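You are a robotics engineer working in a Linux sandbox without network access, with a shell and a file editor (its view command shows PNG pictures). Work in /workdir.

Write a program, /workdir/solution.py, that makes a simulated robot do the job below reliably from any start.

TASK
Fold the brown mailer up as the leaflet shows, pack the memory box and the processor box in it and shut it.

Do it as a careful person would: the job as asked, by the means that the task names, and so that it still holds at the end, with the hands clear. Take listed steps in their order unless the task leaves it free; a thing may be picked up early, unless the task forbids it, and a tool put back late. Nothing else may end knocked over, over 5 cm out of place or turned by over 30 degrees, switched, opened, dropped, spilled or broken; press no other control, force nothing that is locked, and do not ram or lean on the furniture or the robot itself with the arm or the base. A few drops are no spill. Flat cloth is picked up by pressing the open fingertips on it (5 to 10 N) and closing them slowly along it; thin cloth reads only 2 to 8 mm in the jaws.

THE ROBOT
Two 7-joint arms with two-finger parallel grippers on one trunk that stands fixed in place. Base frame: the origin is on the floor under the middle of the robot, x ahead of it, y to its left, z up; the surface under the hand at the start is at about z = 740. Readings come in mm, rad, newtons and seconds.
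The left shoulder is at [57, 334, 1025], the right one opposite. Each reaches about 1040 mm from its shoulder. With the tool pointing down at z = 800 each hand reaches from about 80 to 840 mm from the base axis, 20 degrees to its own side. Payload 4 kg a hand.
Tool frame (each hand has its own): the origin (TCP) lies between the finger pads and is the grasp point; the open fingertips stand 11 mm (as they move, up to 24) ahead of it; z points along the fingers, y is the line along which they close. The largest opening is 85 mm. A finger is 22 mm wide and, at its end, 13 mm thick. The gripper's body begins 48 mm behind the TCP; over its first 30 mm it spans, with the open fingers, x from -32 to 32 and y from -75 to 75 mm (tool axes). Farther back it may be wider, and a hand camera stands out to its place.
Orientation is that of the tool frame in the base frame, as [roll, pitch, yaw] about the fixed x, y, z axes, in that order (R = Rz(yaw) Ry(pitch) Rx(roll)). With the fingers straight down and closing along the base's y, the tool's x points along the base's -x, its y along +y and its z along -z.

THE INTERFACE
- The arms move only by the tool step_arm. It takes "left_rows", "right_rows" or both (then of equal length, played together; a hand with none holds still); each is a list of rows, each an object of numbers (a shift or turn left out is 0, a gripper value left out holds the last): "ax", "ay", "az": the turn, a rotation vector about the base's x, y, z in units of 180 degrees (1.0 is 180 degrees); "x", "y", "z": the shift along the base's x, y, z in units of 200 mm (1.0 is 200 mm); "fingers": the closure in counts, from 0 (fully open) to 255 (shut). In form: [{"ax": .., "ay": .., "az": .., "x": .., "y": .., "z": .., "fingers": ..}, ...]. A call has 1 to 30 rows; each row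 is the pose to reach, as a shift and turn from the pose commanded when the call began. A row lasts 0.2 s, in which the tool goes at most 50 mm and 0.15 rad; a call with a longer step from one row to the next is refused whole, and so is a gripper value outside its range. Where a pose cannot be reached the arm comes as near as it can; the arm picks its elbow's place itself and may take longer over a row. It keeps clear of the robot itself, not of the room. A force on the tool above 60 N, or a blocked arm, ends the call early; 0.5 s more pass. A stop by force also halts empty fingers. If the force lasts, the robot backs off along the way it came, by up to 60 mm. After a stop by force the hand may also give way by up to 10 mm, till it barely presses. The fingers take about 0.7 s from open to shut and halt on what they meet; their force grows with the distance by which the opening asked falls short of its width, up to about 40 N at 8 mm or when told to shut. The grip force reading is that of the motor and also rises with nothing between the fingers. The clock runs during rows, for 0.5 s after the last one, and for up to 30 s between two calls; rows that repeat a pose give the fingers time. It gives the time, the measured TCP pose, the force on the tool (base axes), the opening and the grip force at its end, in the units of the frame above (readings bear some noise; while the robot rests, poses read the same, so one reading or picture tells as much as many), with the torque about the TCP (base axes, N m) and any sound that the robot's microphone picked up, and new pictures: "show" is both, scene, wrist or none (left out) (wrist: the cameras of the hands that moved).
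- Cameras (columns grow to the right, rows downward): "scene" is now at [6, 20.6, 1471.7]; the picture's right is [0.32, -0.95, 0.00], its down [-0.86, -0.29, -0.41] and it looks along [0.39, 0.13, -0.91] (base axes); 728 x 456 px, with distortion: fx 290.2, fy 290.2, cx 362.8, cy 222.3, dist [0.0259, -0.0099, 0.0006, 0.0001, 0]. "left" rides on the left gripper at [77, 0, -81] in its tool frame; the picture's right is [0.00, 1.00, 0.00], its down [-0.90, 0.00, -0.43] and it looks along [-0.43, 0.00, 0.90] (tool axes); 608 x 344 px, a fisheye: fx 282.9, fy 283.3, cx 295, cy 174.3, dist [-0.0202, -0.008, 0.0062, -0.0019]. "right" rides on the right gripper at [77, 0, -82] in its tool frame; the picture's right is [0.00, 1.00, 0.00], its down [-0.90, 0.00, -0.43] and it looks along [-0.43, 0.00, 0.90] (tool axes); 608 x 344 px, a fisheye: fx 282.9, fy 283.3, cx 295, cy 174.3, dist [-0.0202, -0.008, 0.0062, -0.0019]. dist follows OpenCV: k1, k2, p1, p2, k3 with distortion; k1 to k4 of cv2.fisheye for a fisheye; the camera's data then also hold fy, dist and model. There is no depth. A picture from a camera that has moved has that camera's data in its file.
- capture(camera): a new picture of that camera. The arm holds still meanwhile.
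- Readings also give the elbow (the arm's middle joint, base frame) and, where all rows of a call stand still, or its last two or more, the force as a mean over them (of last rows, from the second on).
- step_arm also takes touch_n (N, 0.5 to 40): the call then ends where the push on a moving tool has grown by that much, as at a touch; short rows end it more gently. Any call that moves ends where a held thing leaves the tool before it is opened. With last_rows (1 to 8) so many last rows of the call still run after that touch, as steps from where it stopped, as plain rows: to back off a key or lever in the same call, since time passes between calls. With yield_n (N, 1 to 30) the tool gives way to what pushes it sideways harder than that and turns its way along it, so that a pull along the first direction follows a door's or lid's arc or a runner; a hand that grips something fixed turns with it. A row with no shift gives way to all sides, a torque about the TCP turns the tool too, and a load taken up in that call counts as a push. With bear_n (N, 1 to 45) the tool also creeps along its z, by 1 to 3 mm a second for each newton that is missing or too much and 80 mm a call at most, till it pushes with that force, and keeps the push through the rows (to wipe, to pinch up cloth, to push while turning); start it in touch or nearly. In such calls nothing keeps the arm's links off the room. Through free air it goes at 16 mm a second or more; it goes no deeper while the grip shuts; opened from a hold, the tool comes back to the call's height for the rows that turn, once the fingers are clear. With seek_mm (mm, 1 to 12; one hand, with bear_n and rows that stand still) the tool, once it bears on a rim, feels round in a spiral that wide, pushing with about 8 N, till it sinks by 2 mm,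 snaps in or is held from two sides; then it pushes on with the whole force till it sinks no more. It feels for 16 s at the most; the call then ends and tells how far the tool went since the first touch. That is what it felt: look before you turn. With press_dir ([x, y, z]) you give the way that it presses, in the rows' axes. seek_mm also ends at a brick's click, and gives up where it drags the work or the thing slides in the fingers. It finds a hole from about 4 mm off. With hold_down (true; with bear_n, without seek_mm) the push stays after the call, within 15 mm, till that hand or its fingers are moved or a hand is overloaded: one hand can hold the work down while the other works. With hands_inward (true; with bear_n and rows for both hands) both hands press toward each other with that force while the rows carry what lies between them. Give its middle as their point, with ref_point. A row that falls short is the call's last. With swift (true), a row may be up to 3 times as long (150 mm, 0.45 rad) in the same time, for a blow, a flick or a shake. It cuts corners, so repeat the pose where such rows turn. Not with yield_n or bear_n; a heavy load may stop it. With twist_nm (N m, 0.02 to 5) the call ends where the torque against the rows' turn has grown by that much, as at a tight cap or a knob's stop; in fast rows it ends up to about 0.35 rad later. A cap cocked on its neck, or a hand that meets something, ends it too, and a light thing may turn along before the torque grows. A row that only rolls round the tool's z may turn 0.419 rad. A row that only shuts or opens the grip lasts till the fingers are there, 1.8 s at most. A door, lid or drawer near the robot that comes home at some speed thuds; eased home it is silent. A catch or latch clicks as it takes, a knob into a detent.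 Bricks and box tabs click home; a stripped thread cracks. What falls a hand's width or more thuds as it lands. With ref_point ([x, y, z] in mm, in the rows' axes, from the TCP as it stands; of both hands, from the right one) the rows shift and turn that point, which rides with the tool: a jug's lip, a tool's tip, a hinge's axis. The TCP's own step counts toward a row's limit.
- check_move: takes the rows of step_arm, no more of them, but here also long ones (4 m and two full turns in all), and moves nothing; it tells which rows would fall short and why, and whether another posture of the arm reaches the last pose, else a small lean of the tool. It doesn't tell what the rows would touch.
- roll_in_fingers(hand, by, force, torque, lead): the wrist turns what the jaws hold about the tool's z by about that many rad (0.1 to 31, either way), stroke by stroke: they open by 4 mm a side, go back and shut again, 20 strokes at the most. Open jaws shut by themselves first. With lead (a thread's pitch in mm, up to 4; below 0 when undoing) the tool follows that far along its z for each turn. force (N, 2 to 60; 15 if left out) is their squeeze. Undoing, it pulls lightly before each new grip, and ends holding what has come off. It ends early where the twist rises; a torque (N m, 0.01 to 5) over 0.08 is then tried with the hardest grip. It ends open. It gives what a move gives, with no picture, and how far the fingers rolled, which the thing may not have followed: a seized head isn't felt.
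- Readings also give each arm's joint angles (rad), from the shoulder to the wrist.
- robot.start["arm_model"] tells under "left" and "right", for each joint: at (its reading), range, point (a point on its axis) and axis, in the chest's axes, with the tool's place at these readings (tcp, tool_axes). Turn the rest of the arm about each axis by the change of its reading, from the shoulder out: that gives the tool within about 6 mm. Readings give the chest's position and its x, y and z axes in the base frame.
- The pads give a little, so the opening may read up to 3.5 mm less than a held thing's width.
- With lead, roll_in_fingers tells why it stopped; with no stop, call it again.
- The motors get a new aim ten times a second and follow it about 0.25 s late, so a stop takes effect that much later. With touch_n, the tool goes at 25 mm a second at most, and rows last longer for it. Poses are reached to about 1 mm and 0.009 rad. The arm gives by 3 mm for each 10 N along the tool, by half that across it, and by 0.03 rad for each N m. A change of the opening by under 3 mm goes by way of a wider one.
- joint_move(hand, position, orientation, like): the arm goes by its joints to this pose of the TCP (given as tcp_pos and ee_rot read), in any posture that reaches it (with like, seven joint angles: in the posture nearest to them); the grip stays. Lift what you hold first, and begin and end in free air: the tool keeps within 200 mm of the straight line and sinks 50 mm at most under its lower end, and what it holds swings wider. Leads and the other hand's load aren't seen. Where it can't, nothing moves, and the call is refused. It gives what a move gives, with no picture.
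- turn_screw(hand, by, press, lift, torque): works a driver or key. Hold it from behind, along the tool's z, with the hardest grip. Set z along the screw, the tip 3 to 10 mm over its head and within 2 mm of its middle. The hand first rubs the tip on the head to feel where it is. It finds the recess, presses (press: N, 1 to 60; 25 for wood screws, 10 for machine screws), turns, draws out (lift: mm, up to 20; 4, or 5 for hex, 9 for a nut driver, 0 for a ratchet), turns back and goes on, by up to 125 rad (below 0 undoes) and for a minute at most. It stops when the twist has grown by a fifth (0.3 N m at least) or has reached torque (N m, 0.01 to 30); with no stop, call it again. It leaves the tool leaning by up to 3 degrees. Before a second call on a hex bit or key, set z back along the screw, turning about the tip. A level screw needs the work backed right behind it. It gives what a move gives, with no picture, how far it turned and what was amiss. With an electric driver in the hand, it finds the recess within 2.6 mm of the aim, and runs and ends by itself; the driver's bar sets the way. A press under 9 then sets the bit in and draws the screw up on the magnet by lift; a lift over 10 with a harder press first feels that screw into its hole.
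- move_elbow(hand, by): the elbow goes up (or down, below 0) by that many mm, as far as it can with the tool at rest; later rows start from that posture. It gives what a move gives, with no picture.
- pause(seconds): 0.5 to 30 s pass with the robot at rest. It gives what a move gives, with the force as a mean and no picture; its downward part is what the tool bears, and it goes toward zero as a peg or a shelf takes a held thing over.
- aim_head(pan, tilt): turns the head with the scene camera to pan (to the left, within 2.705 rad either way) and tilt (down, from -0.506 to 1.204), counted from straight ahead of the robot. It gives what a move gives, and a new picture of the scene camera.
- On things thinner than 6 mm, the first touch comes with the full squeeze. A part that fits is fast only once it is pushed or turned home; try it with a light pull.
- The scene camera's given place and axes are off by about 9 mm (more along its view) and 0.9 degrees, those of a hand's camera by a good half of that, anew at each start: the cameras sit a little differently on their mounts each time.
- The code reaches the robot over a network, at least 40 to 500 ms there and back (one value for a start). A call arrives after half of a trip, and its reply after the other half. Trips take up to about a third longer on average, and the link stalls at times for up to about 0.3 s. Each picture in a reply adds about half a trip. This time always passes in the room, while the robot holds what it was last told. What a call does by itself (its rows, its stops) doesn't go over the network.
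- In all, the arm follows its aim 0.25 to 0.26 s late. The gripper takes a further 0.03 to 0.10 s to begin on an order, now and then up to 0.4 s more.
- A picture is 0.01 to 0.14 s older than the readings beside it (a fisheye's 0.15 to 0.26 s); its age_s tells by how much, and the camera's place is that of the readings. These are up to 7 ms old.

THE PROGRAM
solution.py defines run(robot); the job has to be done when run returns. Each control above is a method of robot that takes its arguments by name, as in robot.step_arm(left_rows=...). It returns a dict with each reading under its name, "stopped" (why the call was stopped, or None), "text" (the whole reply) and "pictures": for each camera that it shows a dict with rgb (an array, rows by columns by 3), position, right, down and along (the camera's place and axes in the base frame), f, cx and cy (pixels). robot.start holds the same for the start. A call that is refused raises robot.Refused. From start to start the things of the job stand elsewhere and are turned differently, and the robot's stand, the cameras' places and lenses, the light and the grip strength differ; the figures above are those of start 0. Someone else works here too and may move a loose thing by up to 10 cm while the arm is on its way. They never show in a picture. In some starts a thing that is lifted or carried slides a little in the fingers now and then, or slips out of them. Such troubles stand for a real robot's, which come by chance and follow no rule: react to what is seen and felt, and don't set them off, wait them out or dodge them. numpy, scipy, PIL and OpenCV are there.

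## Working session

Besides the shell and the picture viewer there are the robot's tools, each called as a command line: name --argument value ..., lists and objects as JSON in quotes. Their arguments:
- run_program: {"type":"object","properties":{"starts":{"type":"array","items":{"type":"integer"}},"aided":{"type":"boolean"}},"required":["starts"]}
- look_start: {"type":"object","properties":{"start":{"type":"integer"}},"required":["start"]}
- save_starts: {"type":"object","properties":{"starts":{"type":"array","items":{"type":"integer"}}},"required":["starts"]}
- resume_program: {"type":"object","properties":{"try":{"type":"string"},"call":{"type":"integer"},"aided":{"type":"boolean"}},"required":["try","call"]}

Start 0 reads:
time: 0.0
left_tcp_pos: [466.5, 279.2, 1038.5]
left_ee_rot: [-3.141, 0.002, -3.139]
left_contact_force: [-0.5, 0.0, -0.5]
left_torque: [0.0, -0.01, -0.02]
left_finger_gap: 85.3
left_grip_force: 0.2
left_joint angles: [-0.621, 0.466, -1.126, 1.56, 0.426, 1.384, 2.599]
left_elbow: [205.3, 445.1, 1404.3]
right_tcp_pos: [513.7, -177.8, 983.8]
right_ee_rot: [3.142, 0.002, 3.141]
right_contact_force: [-0.3, 0.4, -0.1]
right_torque: [-0.05, -0.02, 0.02]
right_finger_gap: 85.1
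right_grip_force: 0.1
right_joint angles: [-0.145, 0.569, -0.773, 1.457, 0.405, 1.278, 2.477]
right_elbow: [280.4, -369.0, 1381.3]
chest position: [0.0, -0.0, 1025.0]
chest axes: [[1.0, 0.0004, 0.0], [-0.0004, 1.0, 0.0], [0.0, 0.0, 1.0]]
head pan, tilt: [0.321, 1.143]
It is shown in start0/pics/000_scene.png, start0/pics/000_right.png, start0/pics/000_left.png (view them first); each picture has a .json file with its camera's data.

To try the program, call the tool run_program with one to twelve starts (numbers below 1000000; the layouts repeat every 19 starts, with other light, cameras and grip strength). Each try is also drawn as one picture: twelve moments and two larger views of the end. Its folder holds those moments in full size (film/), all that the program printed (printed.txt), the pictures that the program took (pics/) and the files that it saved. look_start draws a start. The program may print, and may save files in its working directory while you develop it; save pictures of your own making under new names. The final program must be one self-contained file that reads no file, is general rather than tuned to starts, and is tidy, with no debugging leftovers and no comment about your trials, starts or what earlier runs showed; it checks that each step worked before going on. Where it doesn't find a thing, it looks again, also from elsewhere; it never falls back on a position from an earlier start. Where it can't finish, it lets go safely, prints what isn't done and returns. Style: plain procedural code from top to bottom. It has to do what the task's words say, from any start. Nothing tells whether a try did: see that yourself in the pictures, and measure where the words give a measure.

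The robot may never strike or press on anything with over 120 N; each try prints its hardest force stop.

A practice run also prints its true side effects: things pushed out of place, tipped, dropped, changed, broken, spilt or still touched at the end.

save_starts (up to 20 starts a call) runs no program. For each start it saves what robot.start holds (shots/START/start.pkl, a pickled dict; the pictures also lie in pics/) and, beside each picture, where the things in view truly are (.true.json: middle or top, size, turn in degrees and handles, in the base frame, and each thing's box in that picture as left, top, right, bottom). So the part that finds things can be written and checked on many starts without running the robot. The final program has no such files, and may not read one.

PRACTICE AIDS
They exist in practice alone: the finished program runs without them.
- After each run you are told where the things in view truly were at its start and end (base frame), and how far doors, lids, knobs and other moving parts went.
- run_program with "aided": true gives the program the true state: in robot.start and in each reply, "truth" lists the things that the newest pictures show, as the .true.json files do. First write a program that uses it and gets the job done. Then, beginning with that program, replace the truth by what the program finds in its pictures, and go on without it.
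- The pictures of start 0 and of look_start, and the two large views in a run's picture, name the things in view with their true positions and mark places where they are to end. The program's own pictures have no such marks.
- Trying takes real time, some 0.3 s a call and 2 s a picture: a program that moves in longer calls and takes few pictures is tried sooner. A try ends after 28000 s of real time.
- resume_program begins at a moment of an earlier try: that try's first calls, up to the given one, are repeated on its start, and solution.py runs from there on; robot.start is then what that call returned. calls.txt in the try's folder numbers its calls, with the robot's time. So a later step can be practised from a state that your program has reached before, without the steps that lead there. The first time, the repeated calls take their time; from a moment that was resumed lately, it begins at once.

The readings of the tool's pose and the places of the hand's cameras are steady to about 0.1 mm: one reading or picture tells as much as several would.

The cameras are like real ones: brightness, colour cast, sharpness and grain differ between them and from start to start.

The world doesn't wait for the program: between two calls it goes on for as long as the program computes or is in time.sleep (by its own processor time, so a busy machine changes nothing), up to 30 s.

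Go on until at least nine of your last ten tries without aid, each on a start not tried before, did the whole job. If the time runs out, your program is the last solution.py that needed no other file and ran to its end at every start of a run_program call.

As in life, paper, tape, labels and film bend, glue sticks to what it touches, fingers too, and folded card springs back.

```bash
cd /workdir; ls -laR . | head -50; for f in start0/pics/*.json; do echo $f; cat $f; echo; done; nproc; free -g; python3 -V
```

```text
.:
total 16
drwxr-xr-x  4 agent agent 4096 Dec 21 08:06 .
drwxr-xr-x 22 root  root  4096 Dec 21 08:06 ..
drwxr-xr-x  2 agent agent 4096 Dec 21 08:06 pics
drwxr-xr-x  3 agent agent 4096 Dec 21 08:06 start0

./pics:
total 8
drwxr-xr-x 2 agent agent 4096 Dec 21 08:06 .
drwxr-xr-x 4 agent agent 4096 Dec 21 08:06 ..

./start0:
total 12
drwxr-xr-x 3 agent agent 4096 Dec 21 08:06 .
drwxr-xr-x 4 agent agent 4096 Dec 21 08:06 ..
drwxr-xr-x 2 agent agent 4096 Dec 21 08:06 pics

./start0/pics:
total 980
drwxr-xr-x 2 agent agent   4096 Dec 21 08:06 .
drwxr-xr-x 3 agent agent   4096 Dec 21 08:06 ..
-rw-r--r-- 1 agent agent    272 Jan  1  1970 000_left.json
-rw-r--r-- 1 agent agent 289441 Jan  1  1970 000_left.png
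-rw-r--r-- 1 agent agent    271 Jan  1  1970 000_right.json
-rw-r--r-- 1 agent agent 259643 Jan  1  1970 000_right.png
-rw-r--r-- 1 agent agent    270 Jan  1  1970 000_scene.json
-rw-r--r-- 1 agent agent 428721 Jan  1  1970 000_scene.png
start0/pics/000_left.json
{"position": [390.1, 278.7, 1119.9], "right": [-0.0013, 1.0, -0.0011], "down": [0.9023, 0.0016, 0.4311], "along": [0.4311, -0.0004, -0.9023], "f": 282.9, "cx": 295.0, "cy": 174.3, "fy": 283.3, "dist": [-0.0202, -0.008, 0.0062, -0.0019], "model": "fisheye", "age_s": 0.201}
start0/pics/000_right.json
{"position": [437.6, -177.4, 1065.5], "right": [-0.0004, 1.0, 0.0004], "down": [0.9025, 0.0002, 0.4307], "along": [0.4307, 0.0005, -0.9025], "f": 282.9, "cx": 295.0, "cy": 174.3, "fy": 283.3, "dist": [-0.0202, -0.008, 0.0062, -0.0019], "model": "fisheye", "age_s": 0.181}
start0/pics/000_scene.json
{"position": [6.0, 20.6, 1471.7], "right": [0.3157, -0.9489, 0.0], "down": [-0.8633, -0.2872, -0.4149], "along": [0.3937, 0.131, -0.9099], "f": 290.2, "cx": 362.8, "cy": 222.3, "fy": 290.2, "dist": [0.0259, -0.0099, 0.0006, 0.0001, 0], "model": "radial", "age_s": 0.028}
2
               total        used        free      shared  buff/cache   available
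Mem:               3           0           3           0           0           3
Swap:              0           0           0
Python 3.13.15
```

View /workdir/start0/pics/000_scene.png

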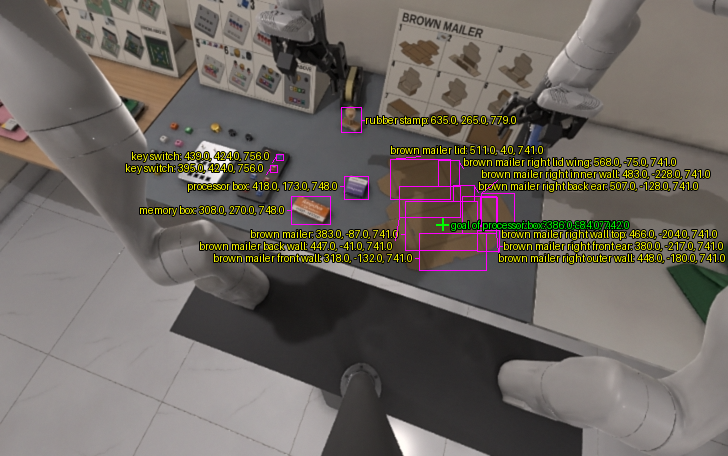

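View /workdir/start0/pics/000_right.png

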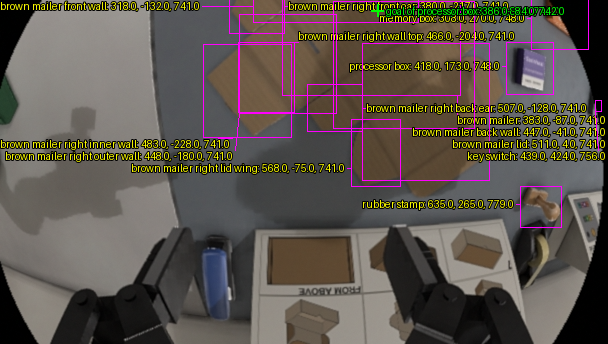

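View /workdir/start0/pics/000_left.png

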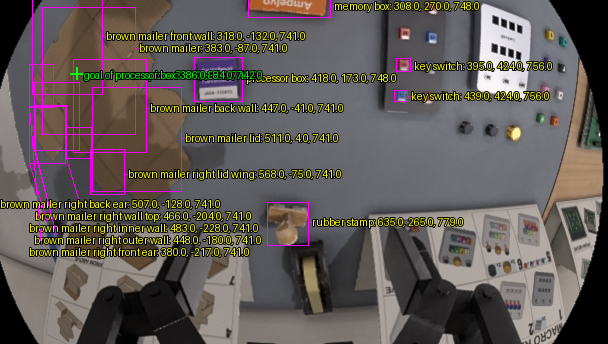

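save_starts --starts '[0,1,2,3,4,5,6,7,8,9,10,11,12,13,14,15,16,17,18]'

```text
shots/0: start.pkl, pics/000_scene.true.json, pics/000_right.true.json, pics/000_left.true.json
shots/1: start.pkl, pics/000_scene.true.json, pics/000_right.true.json, pics/000_left.true.json
shots/2: start.pkl, pics/000_scene.true.json, pics/000_right.true.json, pics/000_left.true.json
shots/3: start.pkl, pics/000_scene.true.json, pics/000_right.true.json, pics/000_left.true.json
shots/4: start.pkl, pics/000_scene.true.json, pics/000_right.true.json, pics/000_left.true.json
shots/5: start.pkl, pics/000_scene.true.json, pics/000_right.true.json, pics/000_left.true.json
shots/6: start.pkl, pics/000_scene.true.json, pics/000_right.true.json, pics/000_left.true.json
shots/7: start.pkl, pics/000_scene.true.json, pics/000_right.true.json, pics/000_left.true.json
shots/8: start.pkl, pics/000_scene.true.json, pics/000_right.true.json, pics/000_left.true.json
shots/9: start.pkl, pics/000_scene.true.json, pics/000_right.true.json, pics/000_left.true.json
shots/10: start.pkl, pics/000_scene.true.json, pics/000_right.true.json, pics/000_left.true.json
shots/11: start.pkl, pics/000_scene.true.json, pics/000_right.true.json, pics/000_left.true.json
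shots/12: start.pkl, pics/000_scene.true.json, pics/000_right.true.json, pics/000_left.true.json
shots/13: start.pkl, pics/000_scene.true.json, pics/000_right.true.json, pics/000_left.true.json
shots/14: start.pkl, pics/000_scene.true.json, pics/000_right.true.json, pics/000_left.true.json
shots/15: start.pkl, pics/000_scene.true.json, pics/000_right.true.json, pics/000_left.true.json
shots/16: start.pkl, pics/000_scene.true.json, pics/000_right.true.json, pics/000_left.true.json
shots/17: start.pkl, pics/000_scene.true.json, pics/000_right.true.json, pics/000_left.true.json
shots/18: start.pkl, pics/000_scene.true.json, pics/000_right.true.json, pics/000_left.true.json
```

```bash
cd /workdir; ls -R shots/0; cat shots/0/pics/000_scene.true.json; echo; python3 -c "
import pickle
d=pickle.load(open('shots/0/start.pkl','rb'))
for k,v in d.items():
    if k=='pictures':
        for c,p in v.items(): print(c,{a:(b if a!='rgb' else b.shape) for a,b in p.items()})
    else: print(k,':',v)
"; pip list 2>/dev/null
```

```text
shots/0:
pics
start.pkl

shots/0/pics:
000_left.json
000_left.png
000_left.true.json
000_right.json
000_right.png
000_right.true.json
000_scene.json
000_scene.png
000_scene.true.json
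{"time_s": 0.0, "things": [{"name": "brown mailer", "centre": [383.0, -87.0, 741.0], "size": [171.0, 102.0, 2.0], "yaw": -55.0, "tilt": 0, "foot_top_z": [740.0, 742.0], "box": [405, 201, 477, 250]}, {"name": "memory box", "centre": [308.0, 270.0, 748.0], "size": [98.0, 44.0, 17.0], "yaw": -96.0, "tilt": 0, "foot_top_z": [740.0, 757.0], "box": [291, 196, 330, 224]}, {"name": "brown mailer inside", "top": [386.0, -84.0, 742.0], "size": [132.0, 76.0], "yaw": -55.0}, {"name": "processor box", "centre": [418.0, 173.0, 748.0], "size": [54.0, 54.0, 17.0], "yaw": 90.0, "tilt": 0, "foot_top_z": [740.0, 757.0], "box": [344, 176, 368, 199]}, {"name": "brown mailer right back ear", "centre": [507.0, -128.0, 741.0], "handles": [[513.0, -144.0, 741.0]], "moves": "turns", "axis": [-0.82, -0.58, 0.0], "pivot": [496.0, -109.0, 741.0], "now": 0.0, "shut_open": [90.0, 0.0], "box": [453, 185, 474, 201]}, {"name": "brown mailer right wall top", "centre": [466.0, -204.0, 741.0], "moves": "turns", "axis": [-0.82, -0.58, 0.0], "pivot": [465.0, -202.0, 741.0], "now": -0.0, "shut_open": [90.0, 0.0], "box": [480, 197, 497, 226]}, {"name": "brown mailer right inner wall", "centre": [483.0, -228.0, 741.0], "handles": [[495.0, -245.0, 741.0]], "moves": "turns", "axis": [-0.82, -0.58, 0.0], "pivot": [467.0, -206.0, 741.0], "now": -0.0, "shut_open": [90.0, 0.0], "box": [481, 193, 514, 226]}, {"name": "brown mailer right outer wall", "centre": [448.0, -180.0, 741.0], "moves": "turns", "axis": [-0.82, -0.58, 0.0], "pivot": [432.0, -157.0, 741.0], "now": -0.0, "shut_open": [90.0, 0.0], "box": [462, 196, 496, 233]}, {"name": "brown mailer right lid wing", "centre": [568.0, -75.0, 741.0], "handles": [[588.0, -85.0, 741.0]], "moves": "turns", "axis": [-0.82, -0.58, 0.0], "pivot": [555.0, -59.0, 741.0], "now":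 0.0, "shut_open": [90.0, 0.0], "box": [438, 160, 459, 186]}, {"name": "brown mailer right front ear", "centre": [380.0, -217.0, 741.0], "handles": [[393.0, -229.0, 741.0]], "moves": "turns", "axis": [-0.82, -0.58, 0.0], "pivot": [366.0, -201.0, 741.0], "now": -0.0, "shut_open": [90.0, 0.0], "box": [477, 230, 499, 251]}, {"name": "brown mailer back wall", "centre": [447.0, -41.0, 741.0], "moves": "turns", "axis": [0.58, -0.82, 0.0], "pivot": [424.0, -57.0, 741.0], "now": -0.0, "shut_open": [90.0, 0.0], "box": [399, 186, 460, 217]}, {"name": "brown mailer lid", "centre": [511.0, 4.0, 741.0], "moves": "turns", "axis": [0.58, -0.82, 0.0], "pivot": [470.0, -25.0, 741.0], "now": -0.0, "shut_open": [90.0, 0.0], "box": [390, 159, 450, 199]}, {"name": "brown mailer front wall", "centre": [318.0, -132.0, 741.0], "moves": "turns", "axis": [-0.58, 0.82, 0.0], "pivot": [341.0, -116.0, 741.0], "now": 0.0, "shut_open": [90.0, 0.0], "box": [419, 233, 486, 270]}, {"name": "key switch", "centre": [439.0, 424.0, 756.0], "size": [16.0, 16.0, 19.0], "yaw": -90.0, "tilt": 0, "foot_top_z": [747.0, 765.0], "box": [276, 154, 283, 160]}, {"name": "rubber stamp", "centre": [635.0, 265.0, 779.0], "size": [62.0, 32.0, 78.0], "yaw": -100.0, "tilt": 0, "foot_top_z": [740.0, 818.0], "handles": [[635.0, 265.0, 801.0]], "box": [341, 107, 361, 132]}, {"name": "key switch", "centre": [395.0, 424.0, 756.0], "size": [16.0, 16.0, 19.0], "yaw": -90.0, "tilt": 0, "foot_top_z": [747.0, 765.0], "box": [270, 165, 277, 172]}]}
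stopped : None
text : time: 0.0
left_tcp_pos: [466.5, 279.2, 1038.5]
left_ee_rot: [-3.141, 0.002, -3.139]
left_contact_force: [-0.5, 0.0, -0.5]
left_torque: [0.0, -0.01, -0.02]
left_finger_gap: 85.3
left_grip_force: 0.2
left_joint angles: [-0.621, 0.466, -1.126, 1.56, 0.426, 1.384, 2.599]
left_elbow: [205.3, 445.1, 1404.3]
right_tcp_pos: [513.7, -177.8, 983.8]
right_ee_rot: [3.142, 0.002, 3.141]
right_contact_force: [-0.3, 0.4, -0.1]
right_torque: [-0.05, -0.02, 0.02]
right_finger_gap: 85.1
right_grip_force: 0.1
right_joint angles: [-0.145, 0.569, -0.773, 1.457, 0.405, 1.278, 2.477]
right_elbow: [280.4, -369.0, 1381.3]
chest position: [0.0, -0.0, 1025.0]
chest axes: [[1.0, 0.0004, 0.0], [-0.0004, 1.0, 0.0], [0.0, 0.0, 1.0]]
head pan, tilt: [0.321, 1.143]
time : 0.0
left_tcp_pos : [466.5, 279.2, 1038.5]
left_ee_rot : [-3.141, 0.002, -3.139]
left_contact_force : [-0.5, 0.0, -0.5]
left_torque : [0.0, -0.01, -0.02]
left_finger_gap : 85.3
left_grip_force : 0.2
left_joint angles : [-0.621, 0.466, -1.126, 1.56, 0.426, 1.384, 2.599]
left_elbow : [205.3, 445.1, 1404.3]
right_tcp_pos : [513.7, -177.8, 983.8]
right_ee_rot : [3.142, 0.002, 3.141]
right_contact_force : [-0.3, 0.4, -0.1]
right_torque : [-0.05, -0.02, 0.02]
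right_finger_gap : 85.1
right_grip_force : 0.1
right_joint angles : [-0.145, 0.569, -0.773, 1.457, 0.405, 1.278, 2.477]
right_elbow : [280.4, -369.0, 1381.3]
chest position : [0.0, -0.0, 1025.0]
chest axes : [[1.0, 0.0004, 0.0], [-0.0004, 1.0, 0.0], [0.0, 0.0, 1.0]]
head pan, tilt : [0.321, 1.143]
scene {'position': array([   6. ,   20.6, 1471.7]), 'right': array([ 0.3157, -0.9489,  0.    ]), 'down': array([-0.8633, -0.2872, -0.4149]), 'along': array([ 0.3937,  0.131 , -0.9099]), 'f': 290.2, 'cx': 362.8, 'cy': 222.3, 'fy': 290.2, 'dist': array([ 0.0259, -0.0099,  0.0006,  0.0001,  0.    ]), 'model': 'radial', 'age_s': 0.028, 'rgb': (456, 728, 3)}
right {'position': array([ 437.6, -177.4, 1065.5]), 'right': array([-4.e-04,  1.e+00,  4.e-04]), 'down': array([9.025e-01, 2.000e-04, 4.307e-01]), 'along': array([ 4.307e-01,  5.000e-04, -9.025e-01]), 'f': 282.9, 'cx': 295.0, 'cy': 174.3, 'fy': 283.3, 'dist': array([-0.0202, -0.008 ,  0.0062, -0.0019]), 'model': 'fisheye', 'age_s': 0.181, 'rgb': (344, 608, 3)}
left {'position': array([ 390.1,  278.7, 1119.9]), 'right': array([-0.0013,  1.    , -0.0011]), 'down': array([0.9023, 0.0016, 0.4311]), 'along': array([ 4.311e-01, -4.000e-04, -9.023e-01]), 'f': 282.9, 'cx': 295.0, 'cy': 174.3, 'fy': 283.3, 'dist': array([-0.0202, -0.008 ,  0.0062, -0.0019]), 'model': 'fisheye', 'age_s': 0.201, 'rgb': (344, 608, 3)}
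arm_model : {'left': {'at': [-0.62099, 0.46565, -1.12556, 1.56032, 0.42516, 1.38405, 2.5981], 'range': [[-3.05433, 3.05433], [-2.19911, 2.19911], [-3.05433, 3.05433], [0.03491, 2.53073], [-3.05433, 3.05433], [-2.04204, 2.04204], [-3.05433, 3.05433]], 'point': [[60.0, 330.0, -128.4], [56.9, 334.4, 0.0], [130.0, 394.5, 188.0], [204.2, 444.3, 378.5], [377.1, 333.3, 342.8], [466.2, 279.4, 323.3], [466.4, 279.1, 155.8]], 'axis': [[0.0, 0.0, -1.0], [-0.5818, 0.8133, 0.0], [0.3652, 0.2613, 0.8935], [0.4053, 0.8194, -0.4053], [0.8418, -0.5074, -0.184], [0.5162, 0.8564, 0.0002], [0.0015, -0.0006, -1.0]], 'slides': [False, False, False, False, False, False, False], 'tcp': [466.6, 279.0, 13.8], 'tool_axes': [[-1.0, -0.0011, -0.0015], [-0.0011, 1.0, -0.0006], [0.0015, -0.0006, -1.0]]}, 'right': {'at': [-0.14504, 0.5695, -0.77283, 1.45735, 0.40404, 1.27723, 2.47627], 'range': [[-3.05433, 3.05433], [-2.19911, 2.19911], [-3.05433, 3.05433], [0.03491, 2.53073], [-3.05433, 3.05433], [-2.04204, 2.04204], [-3.05433, 3.05433]], 'point': [[60.0, -330.0, -128.4], [59.2, -335.3, 0.0], [170.6, -358.0, 177.2], [279.8, -369.4, 356.7], [433.7, -241.1, 299.1], [513.4, -178.4, 268.6], [513.5, -178.1, 101.1]], 'axis': [[0.0, 0.0, 1.0], [0.1445, 0.9895, 0.0], [-0.5336, 0.0779, -0.8422], [-0.4784, 0.7934, 0.3765], [-0.7534, -0.591, 0.2882], [-0.6172, 0.7868, 0.0], [-0.001, -0.0008, 1.0]], 'slides': [False, False, False, False, False, False, False], 'tcp': [513.6, -178.0, -40.9], 'tool_axes': [[-1.0, 0.0002, -0.001], [0.0002, 1.0, 0.0008], [0.001, 0.0008, -1.0]]}}
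```

```bash
cd /workdir; mkdir -p tmp; python3 -c "
from PIL import Image
for s in [0]:
  for c in ['scene','right','left']:
    im=Image.open(f'shots/{s}/pics/000_{c}.png'); im.resize((im.width*2,im.height*2),Image.LANCZOS).save(f'tmp/s{s}_{c}.png')
import numpy as np
ims=[Image.open(f'shots/{s}/pics/000_scene.png') for s in range(19)]
for k in range(0,19,6):
    W=Image.new('RGB',(728*2,456*3))
    for i,im in enumerate(ims[k:k+6]): W.paste(im,((i%2)*728,(i//2)*456))
    W.save(f'tmp/sheet{k}.png')
"
```

```text
(no output)
```

View /workdir/tmp/s0_scene.png

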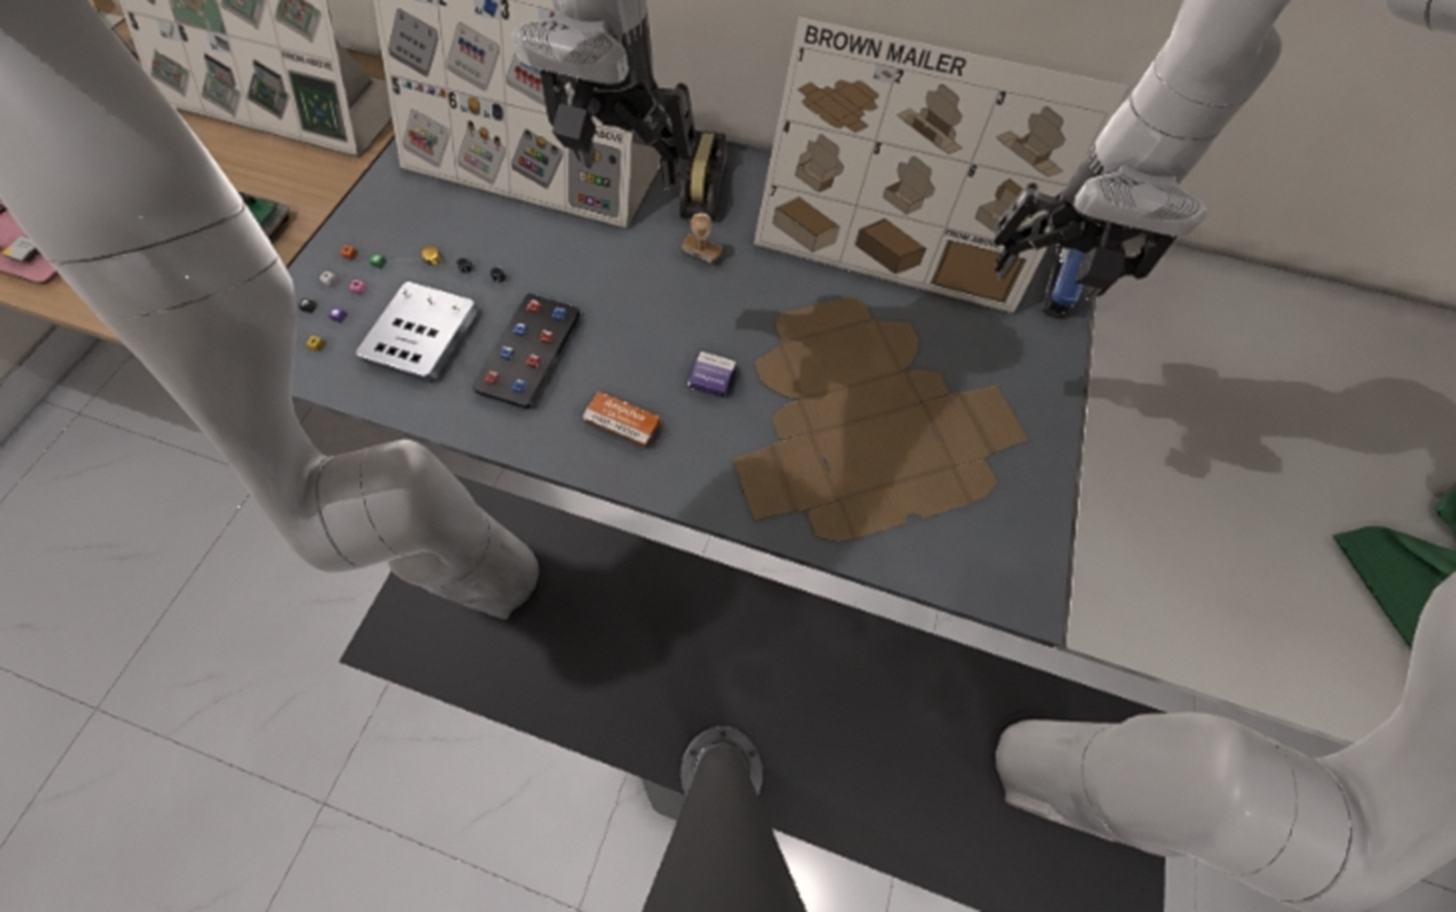

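View /workdir/tmp/s0_right.png

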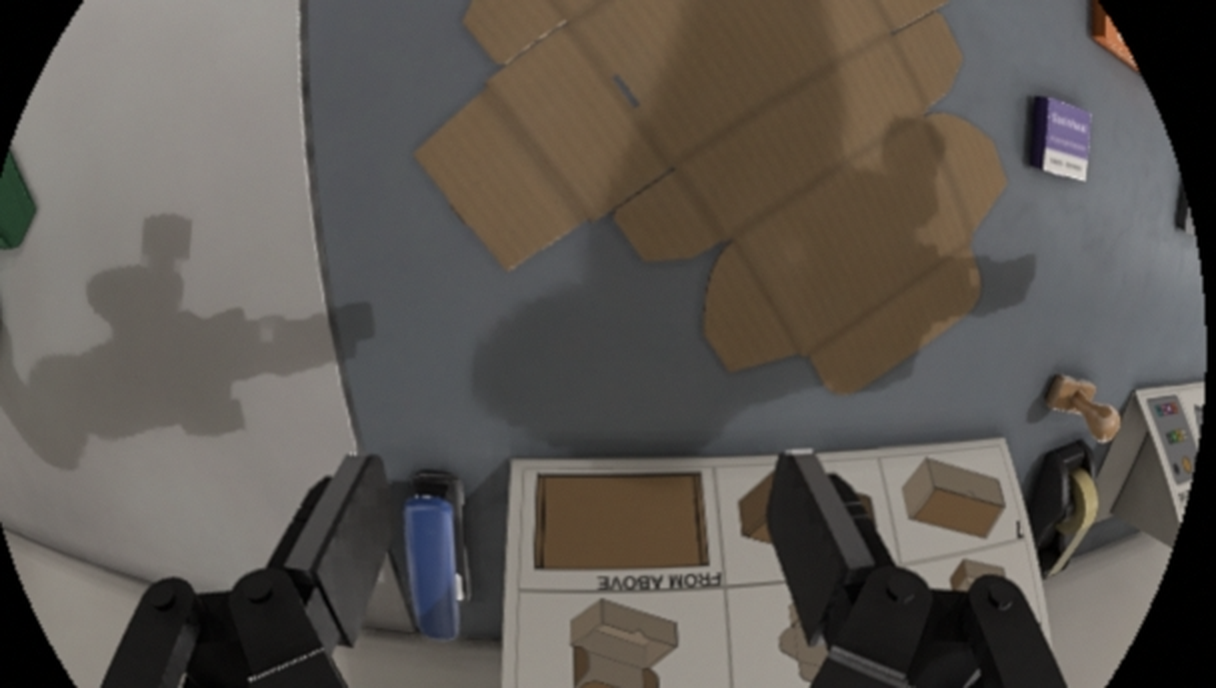

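View /workdir/tmp/sheet0.png

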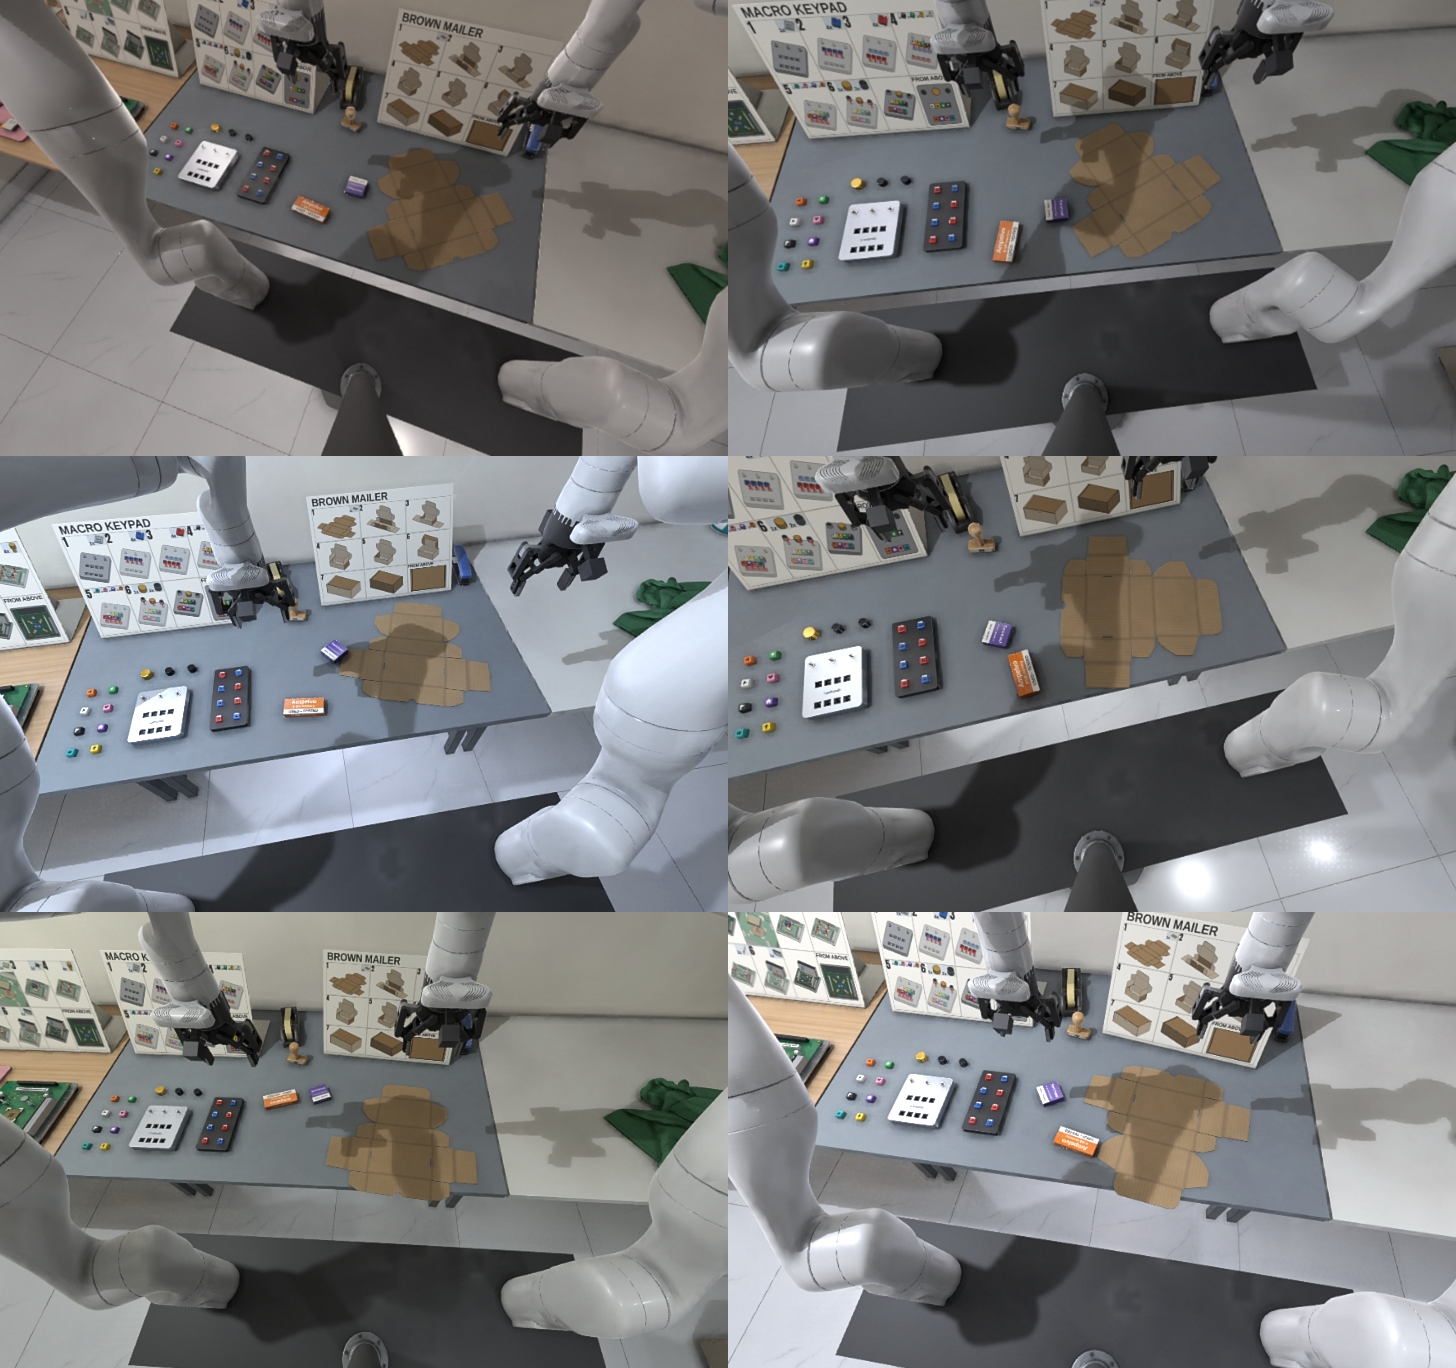

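View /workdir/tmp/sheet6.png

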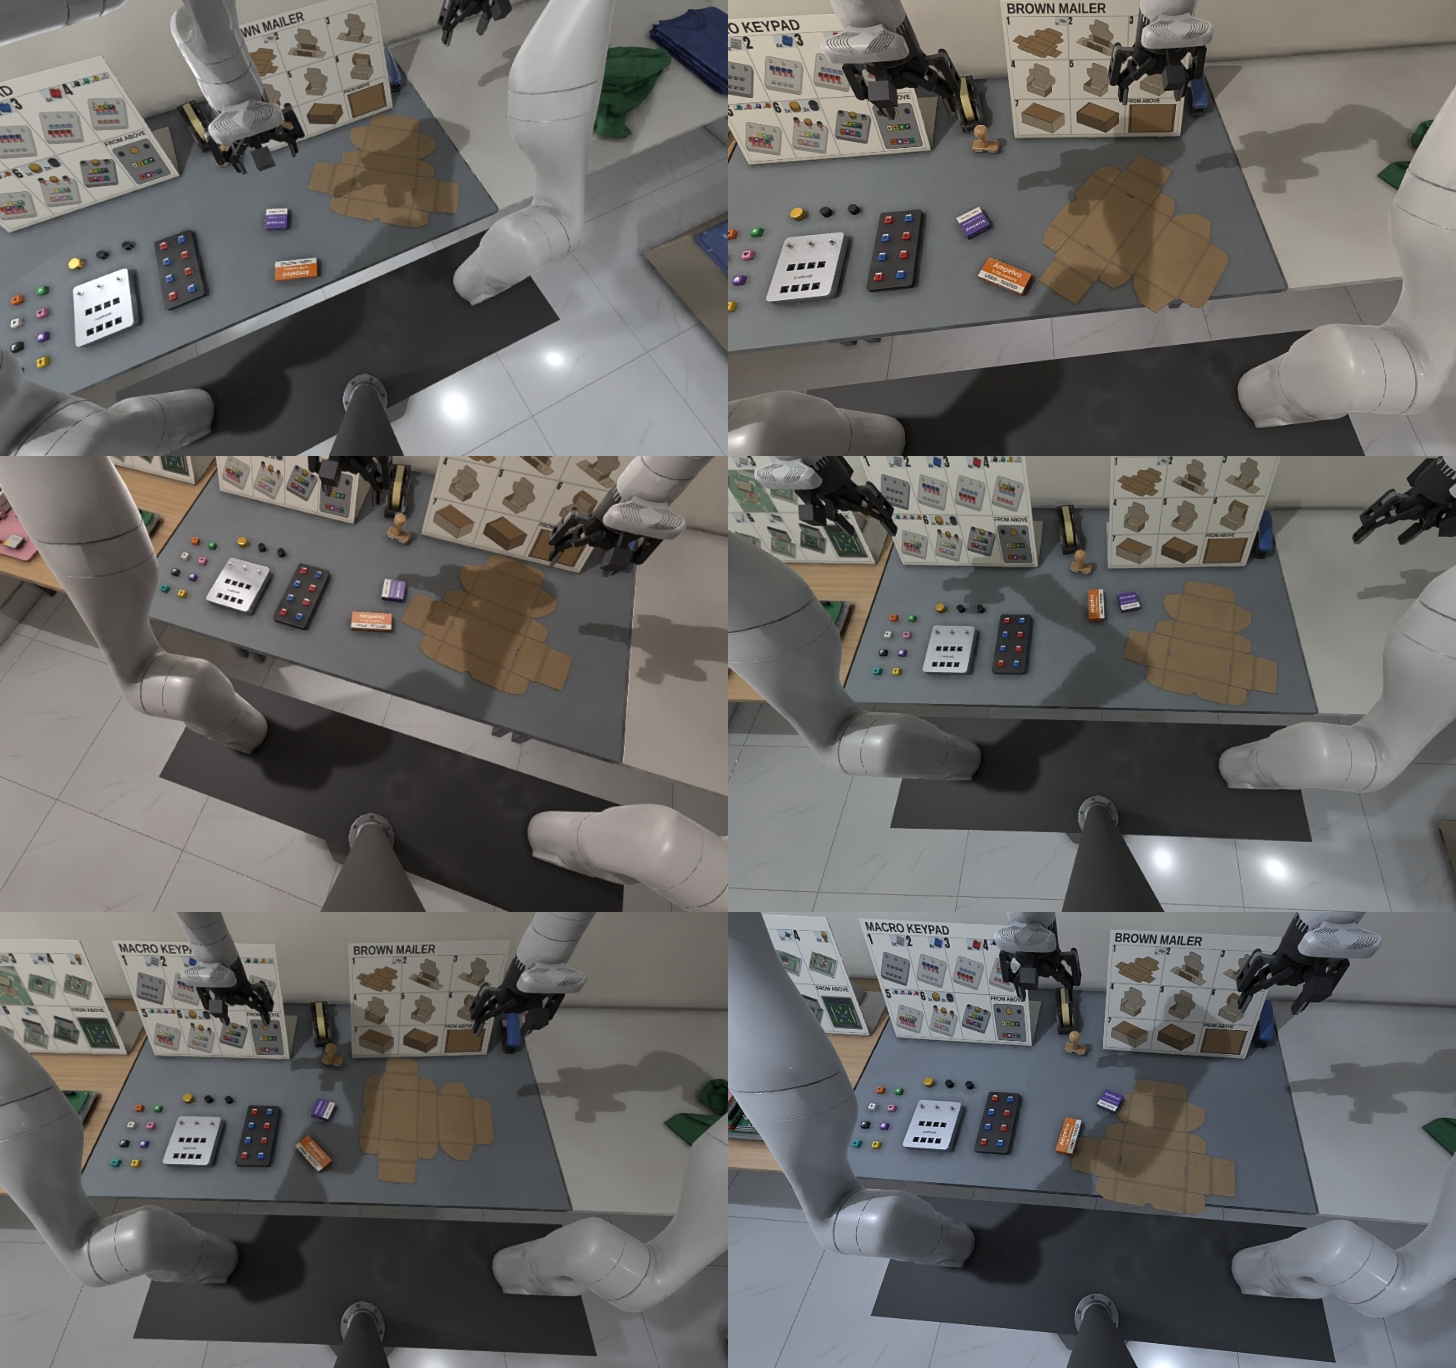

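View /workdir/tmp/sheet12.png

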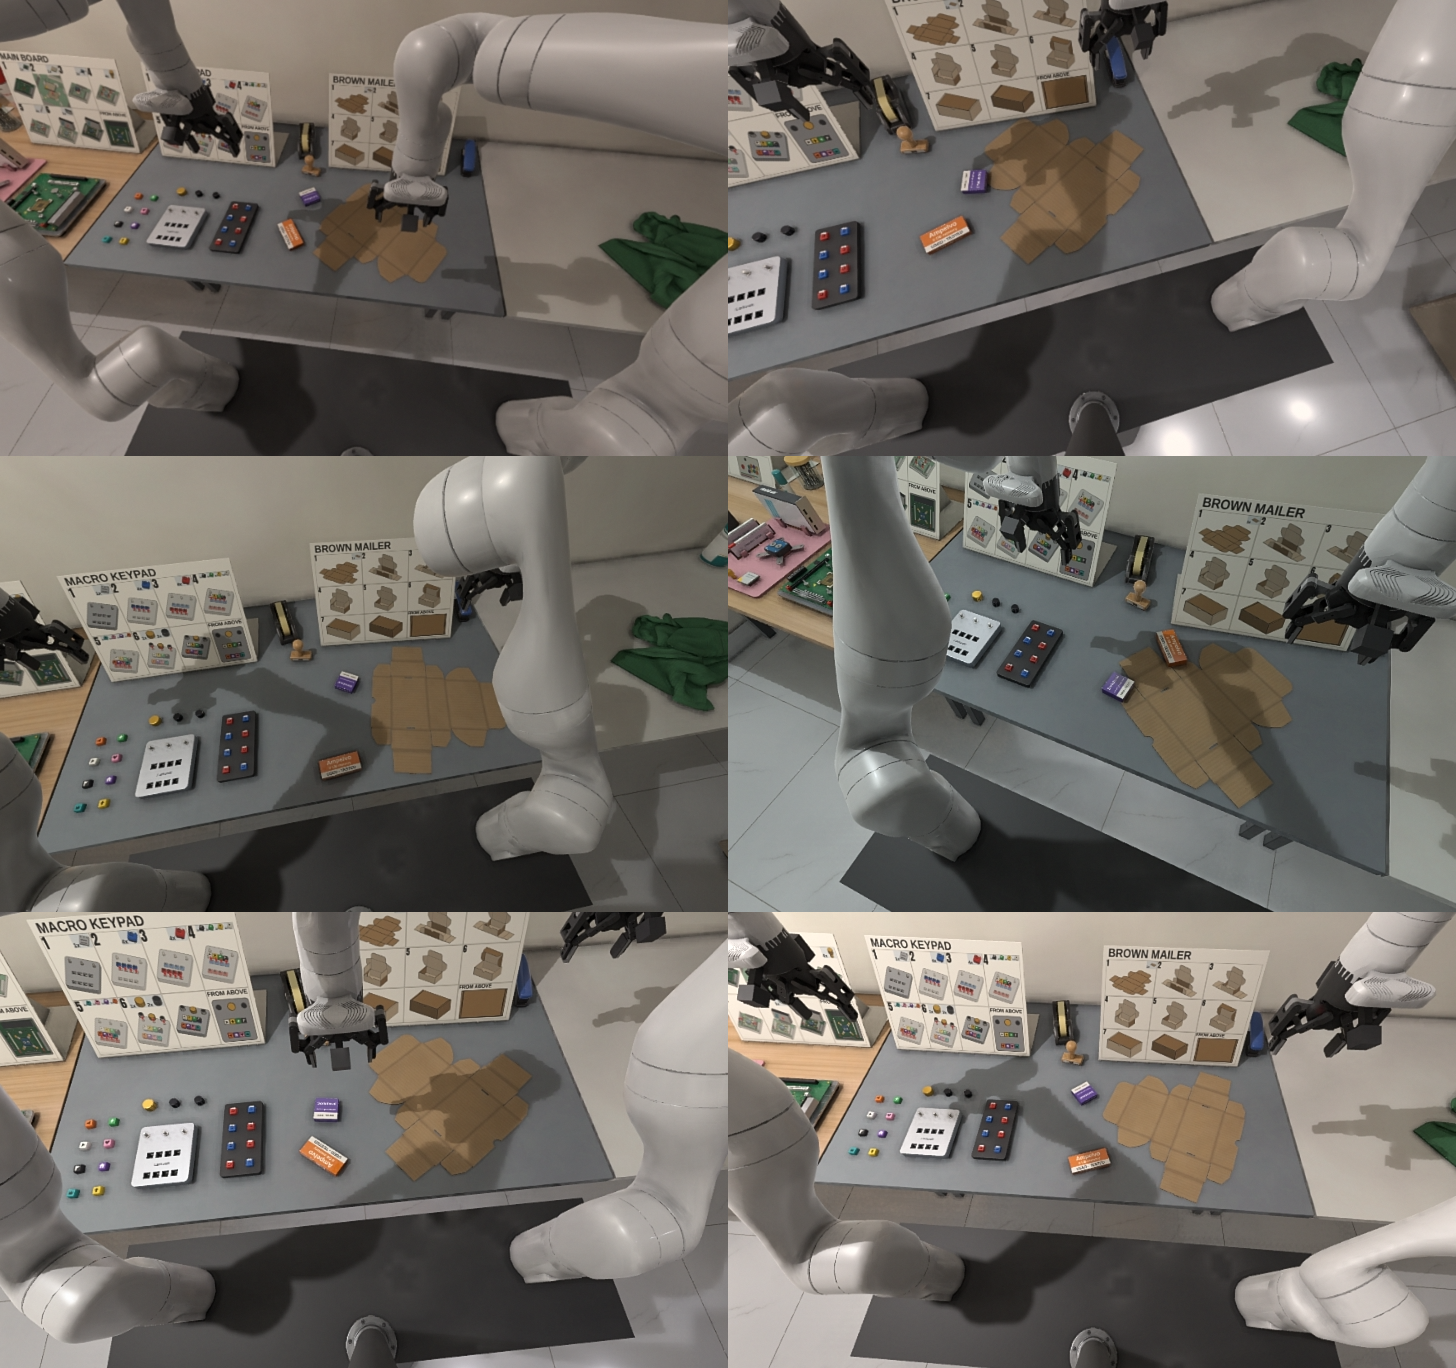

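```bash
cd /workdir; python3 -c "
import json,pickle
names=set()
for s in range(19):
    T={}
    for c in ['scene','right','left']:
        for t in json.load(open(f'shots/{s}/pics/000_{c}.true.json'))['things']:
            T[t['name']]=t; names.add(t['name'])
    d=pickle.load(open(f'shots/{s}/start.pkl','rb'))
    print(s,[ (n[:3],T[n]['centre'],T[n]['yaw'],T[n]['size'],T[n]['tilt']) for n in ['brown mailer','memory box','processor box'] if n in T], T.get('rubber stamp',{}).get('centre'), d['chest position'])
print(names)
"
```

```text
0 [('bro', [383.0, -87.0, 741.0], -55.0, [171.0, 102.0, 2.0], 0), ('mem', [308.0, 270.0, 748.0], -96.0, [98.0, 44.0, 17.0], 0), ('pro', [418.0, 173.0, 748.0], 90.0, [54.0, 54.0, 17.0], 0)] [635.0, 265.0, 779.0] [0.0, -0.0, 1025.0]
1 [('bro', [359.0, -205.0, 741.0], -64.0, [171.0, 102.0, 2.0], 0), ('mem', [288.0, 150.0, 748.0], -11.0, [98.0, 44.0, 17.0], 0), ('pro', [358.0, 28.0, 748.0], -179.0, [54.0, 54.0, 17.0], 0)] [635.0, 115.0, 779.0] [0.0, -0.2, 1024.6]
2 [('bro', [535.0, -241.0, 741.0], -107.0, [171.0, 102.0, 2.0], 0), ('mem', [461.0, 62.0, 748.0], -97.0, [98.0, 44.0, 17.0], 0), ('pro', [625.0, -34.0, 750.0], -143.0, [54.0, 54.0, 17.0], 2)] None [0.0, 0.1, 1024.8]
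3 [('bro', [448.0, -145.0, 741.0], 166.0, [171.0, 102.0, 2.0], 0), ('mem', [324.0, 71.0, 748.0], 5.0, [98.0, 44.0, 17.0], 0), ('pro', [430.0, 112.0, 748.0], 155.0, [54.0, 54.0, 17.0], 0)] [685.0, 115.0, 779.0] [-0.1, -0.1, 1024.9]
4 [('bro', [385.0, -75.0, 741.0], -95.0, [171.0, 102.0, 2.0], 0), ('mem', [566.0, 289.0, 748.0], 109.0, [98.0, 44.0, 17.0], 0), ('pro', [592.0, 172.0, 748.0], -65.0, [54.0, 54.0, 17.0], 0)] None [0.0, -0.1, 1024.9]
5 [('bro', [529.0, -91.0, 741.0], 83.0, [171.0, 102.0, 2.0], 0), ('mem', [392.0, 112.0, 748.0], 77.0, [98.0, 44.0, 17.0], 0), ('pro', [517.0, 202.0, 748.0], -149.0, [54.0, 54.0, 17.0], 0)] None [-0.1, 0.1, 1024.9]
6 [('bro', [384.0, -249.0, 741.0], -125.0, [171.0, 102.0, 2.0], 0), ('mem', [255.0, 42.0, 748.0], 73.0, [98.0, 44.0, 17.0], 0), ('pro', [402.0, 45.0, 748.0], 69.0, [54.0, 54.0, 17.0], 0)] None [0.1, -0.0, 1024.5]
7 [('bro', [443.0, -113.0, 741.0], 139.0, [171.0, 102.0, 2.0], 0), ('mem', [333.0, 119.0, 748.0], -119.0, [98.0, 44.0, 17.0], 0), ('pro', [467.0, 187.0, 748.0], 117.0, [54.0, 54.0, 17.0], 0)] [685.0, 165.0, 779.0] [0.1, 0.1, 1025.0]
8 [('bro', [446.0, -120.0, 741.0], -99.0, [171.0, 102.0, 2.0], 0), ('mem', [403.0, 151.0, 748.0], -76.0, [98.0, 44.0, 17.0], 0), ('pro', [508.0, 126.0, 748.0], -171.0, [54.0, 54.0, 17.0], 0)] None [-0.1, -0.1, 1024.8]
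9 [('bro', [337.0, -268.0, 741.0], -103.0, [171.0, 102.0, 2.0], 0), ('mem', [503.0, 16.0, 748.0], 3.0, [98.0, 44.0, 17.0], 0), ('pro', [515.0, -78.0, 748.0], -76.0, [54.0, 54.0, 17.0], 0)] None [0.0, 0.0, 1024.9]
10 [('bro', [455.0, -89.0, 741.0], 176.0, [171.0, 102.0, 2.0], 0), ('mem', [321.0, 141.0, 748.0], -135.0, [98.0, 44.0, 17.0], 0), ('pro', [457.0, 129.0, 748.0], -18.0, [54.0, 54.0, 17.0], 0)] [635.0, 115.0, 779.0] [0.0, -0.0, 1024.8]
11 [('bro', [285.0, -116.0, 741.0], -95.0, [171.0, 102.0, 2.0], 0), ('mem', [345.0, 102.0, 750.0], -9.0, [98.0, 44.0, 17.0], 3), ('pro', [459.0, 1.0, 750.0], -113.0, [54.0, 54.0, 17.0], 3)] [635.0, 115.0, 779.0] [0.1, -0.1, 1024.8]
12 [('bro', [556.0, 42.0, 741.0], 146.0, [171.0, 102.0, 2.0], 0), ('mem', [464.0, 270.0, 748.0], -144.0, [98.0, 44.0, 17.0], 0), ('pro', [616.0, 245.0, 748.0], 124.0, [54.0, 54.0, 17.0], 0)] None [-0.1, 0.0, 1024.6]
13 [('bro', [407.0, -89.0, 741.0], -58.0, [171.0, 102.0, 2.0], 0), ('mem', [374.0, 217.0, 748.0], -75.0, [98.0, 44.0, 17.0], 0), ('pro', [492.0, 137.0, 750.0], 166.0, [54.0, 54.0, 17.0], 2)] [635.0, 265.0, 779.0] [0.1, 0.0, 1024.8]
14 [('bro', [419.0, -226.0, 741.0], 167.0, [171.0, 102.0, 2.0], 0), ('mem', [270.0, -8.0, 748.0], -85.0, [98.0, 44.0, 17.0], 0), ('pro', [511.0, -61.0, 748.0], 59.0, [54.0, 54.0, 17.0], 0)] None [-0.0, -0.1, 1024.9]
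15 [('bro', [457.0, -1.0, 741.0], -124.0, [171.0, 102.0, 2.0], 0), ('mem', [620.0, 89.0, 750.0], -144.0, [98.0, 44.0, 17.0], 1), ('pro', [463.0, 165.0, 750.0], -8.0, [54.0, 54.0, 17.0], 3)] None [0.0, 0.1, 1024.9]
16 [('bro', [388.0, -261.0, 741.0], -54.0, [171.0, 102.0, 2.0], 0), ('mem', [309.0, 65.0, 748.0], 50.0, [98.0, 44.0, 17.0], 0), ('pro', [424.0, 52.0, 748.0], -98.0, [54.0, 54.0, 17.0], 0)] None [-0.0, -0.1, 1024.7]
17 [('bro', [462.0, -250.0, 741.0], -20.0, [171.0, 102.0, 2.0], 0), ('mem', [344.0, 38.0, 748.0], -71.0, [98.0, 44.0, 17.0], 0), ('pro', [556.0, 68.0, 748.0], 128.0, [54.0, 54.0, 17.0], 0)] None [-0.0, -0.2, 1024.7]
18 [('bro', [567.0, -51.0, 741.0], -25.0, [171.0, 102.0, 2.0], 0), ('mem', [432.0, 186.0, 748.0], 150.0, [98.0, 44.0, 17.0], 0), ('pro', [430.0, 279.0, 748.0], -81.0, [54.0, 54.0, 17.0], 0)] None [-0.2, -0.0, 1024.8]
{'brown mailer left front ear', 'rubber stamp', 'brown mailer left outer wall', 'small knob', 'brown mailer right lid wing', 'key switch', 'switch holder', 'memory box', 'brown mailer right front ear', 'processor box', 'brown mailer back wall', 'stapler arm', 'stapler', 'brown mailer left back ear', 'brown mailer right back ear', 'leaflet', 'brown mailer left inner wall', 'brown mailer right outer wall', 'brown mailer right wall top', 'large knob', 'keypad case', 'brown mailer inside', 'brown mailer front wall', 'brown mailer left lid wing', 'brown mailer tuck flap', 'brown mailer right inner wall', 'brown mailer lid', 'brown mailer', 'brown mailer left wall top'}
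```

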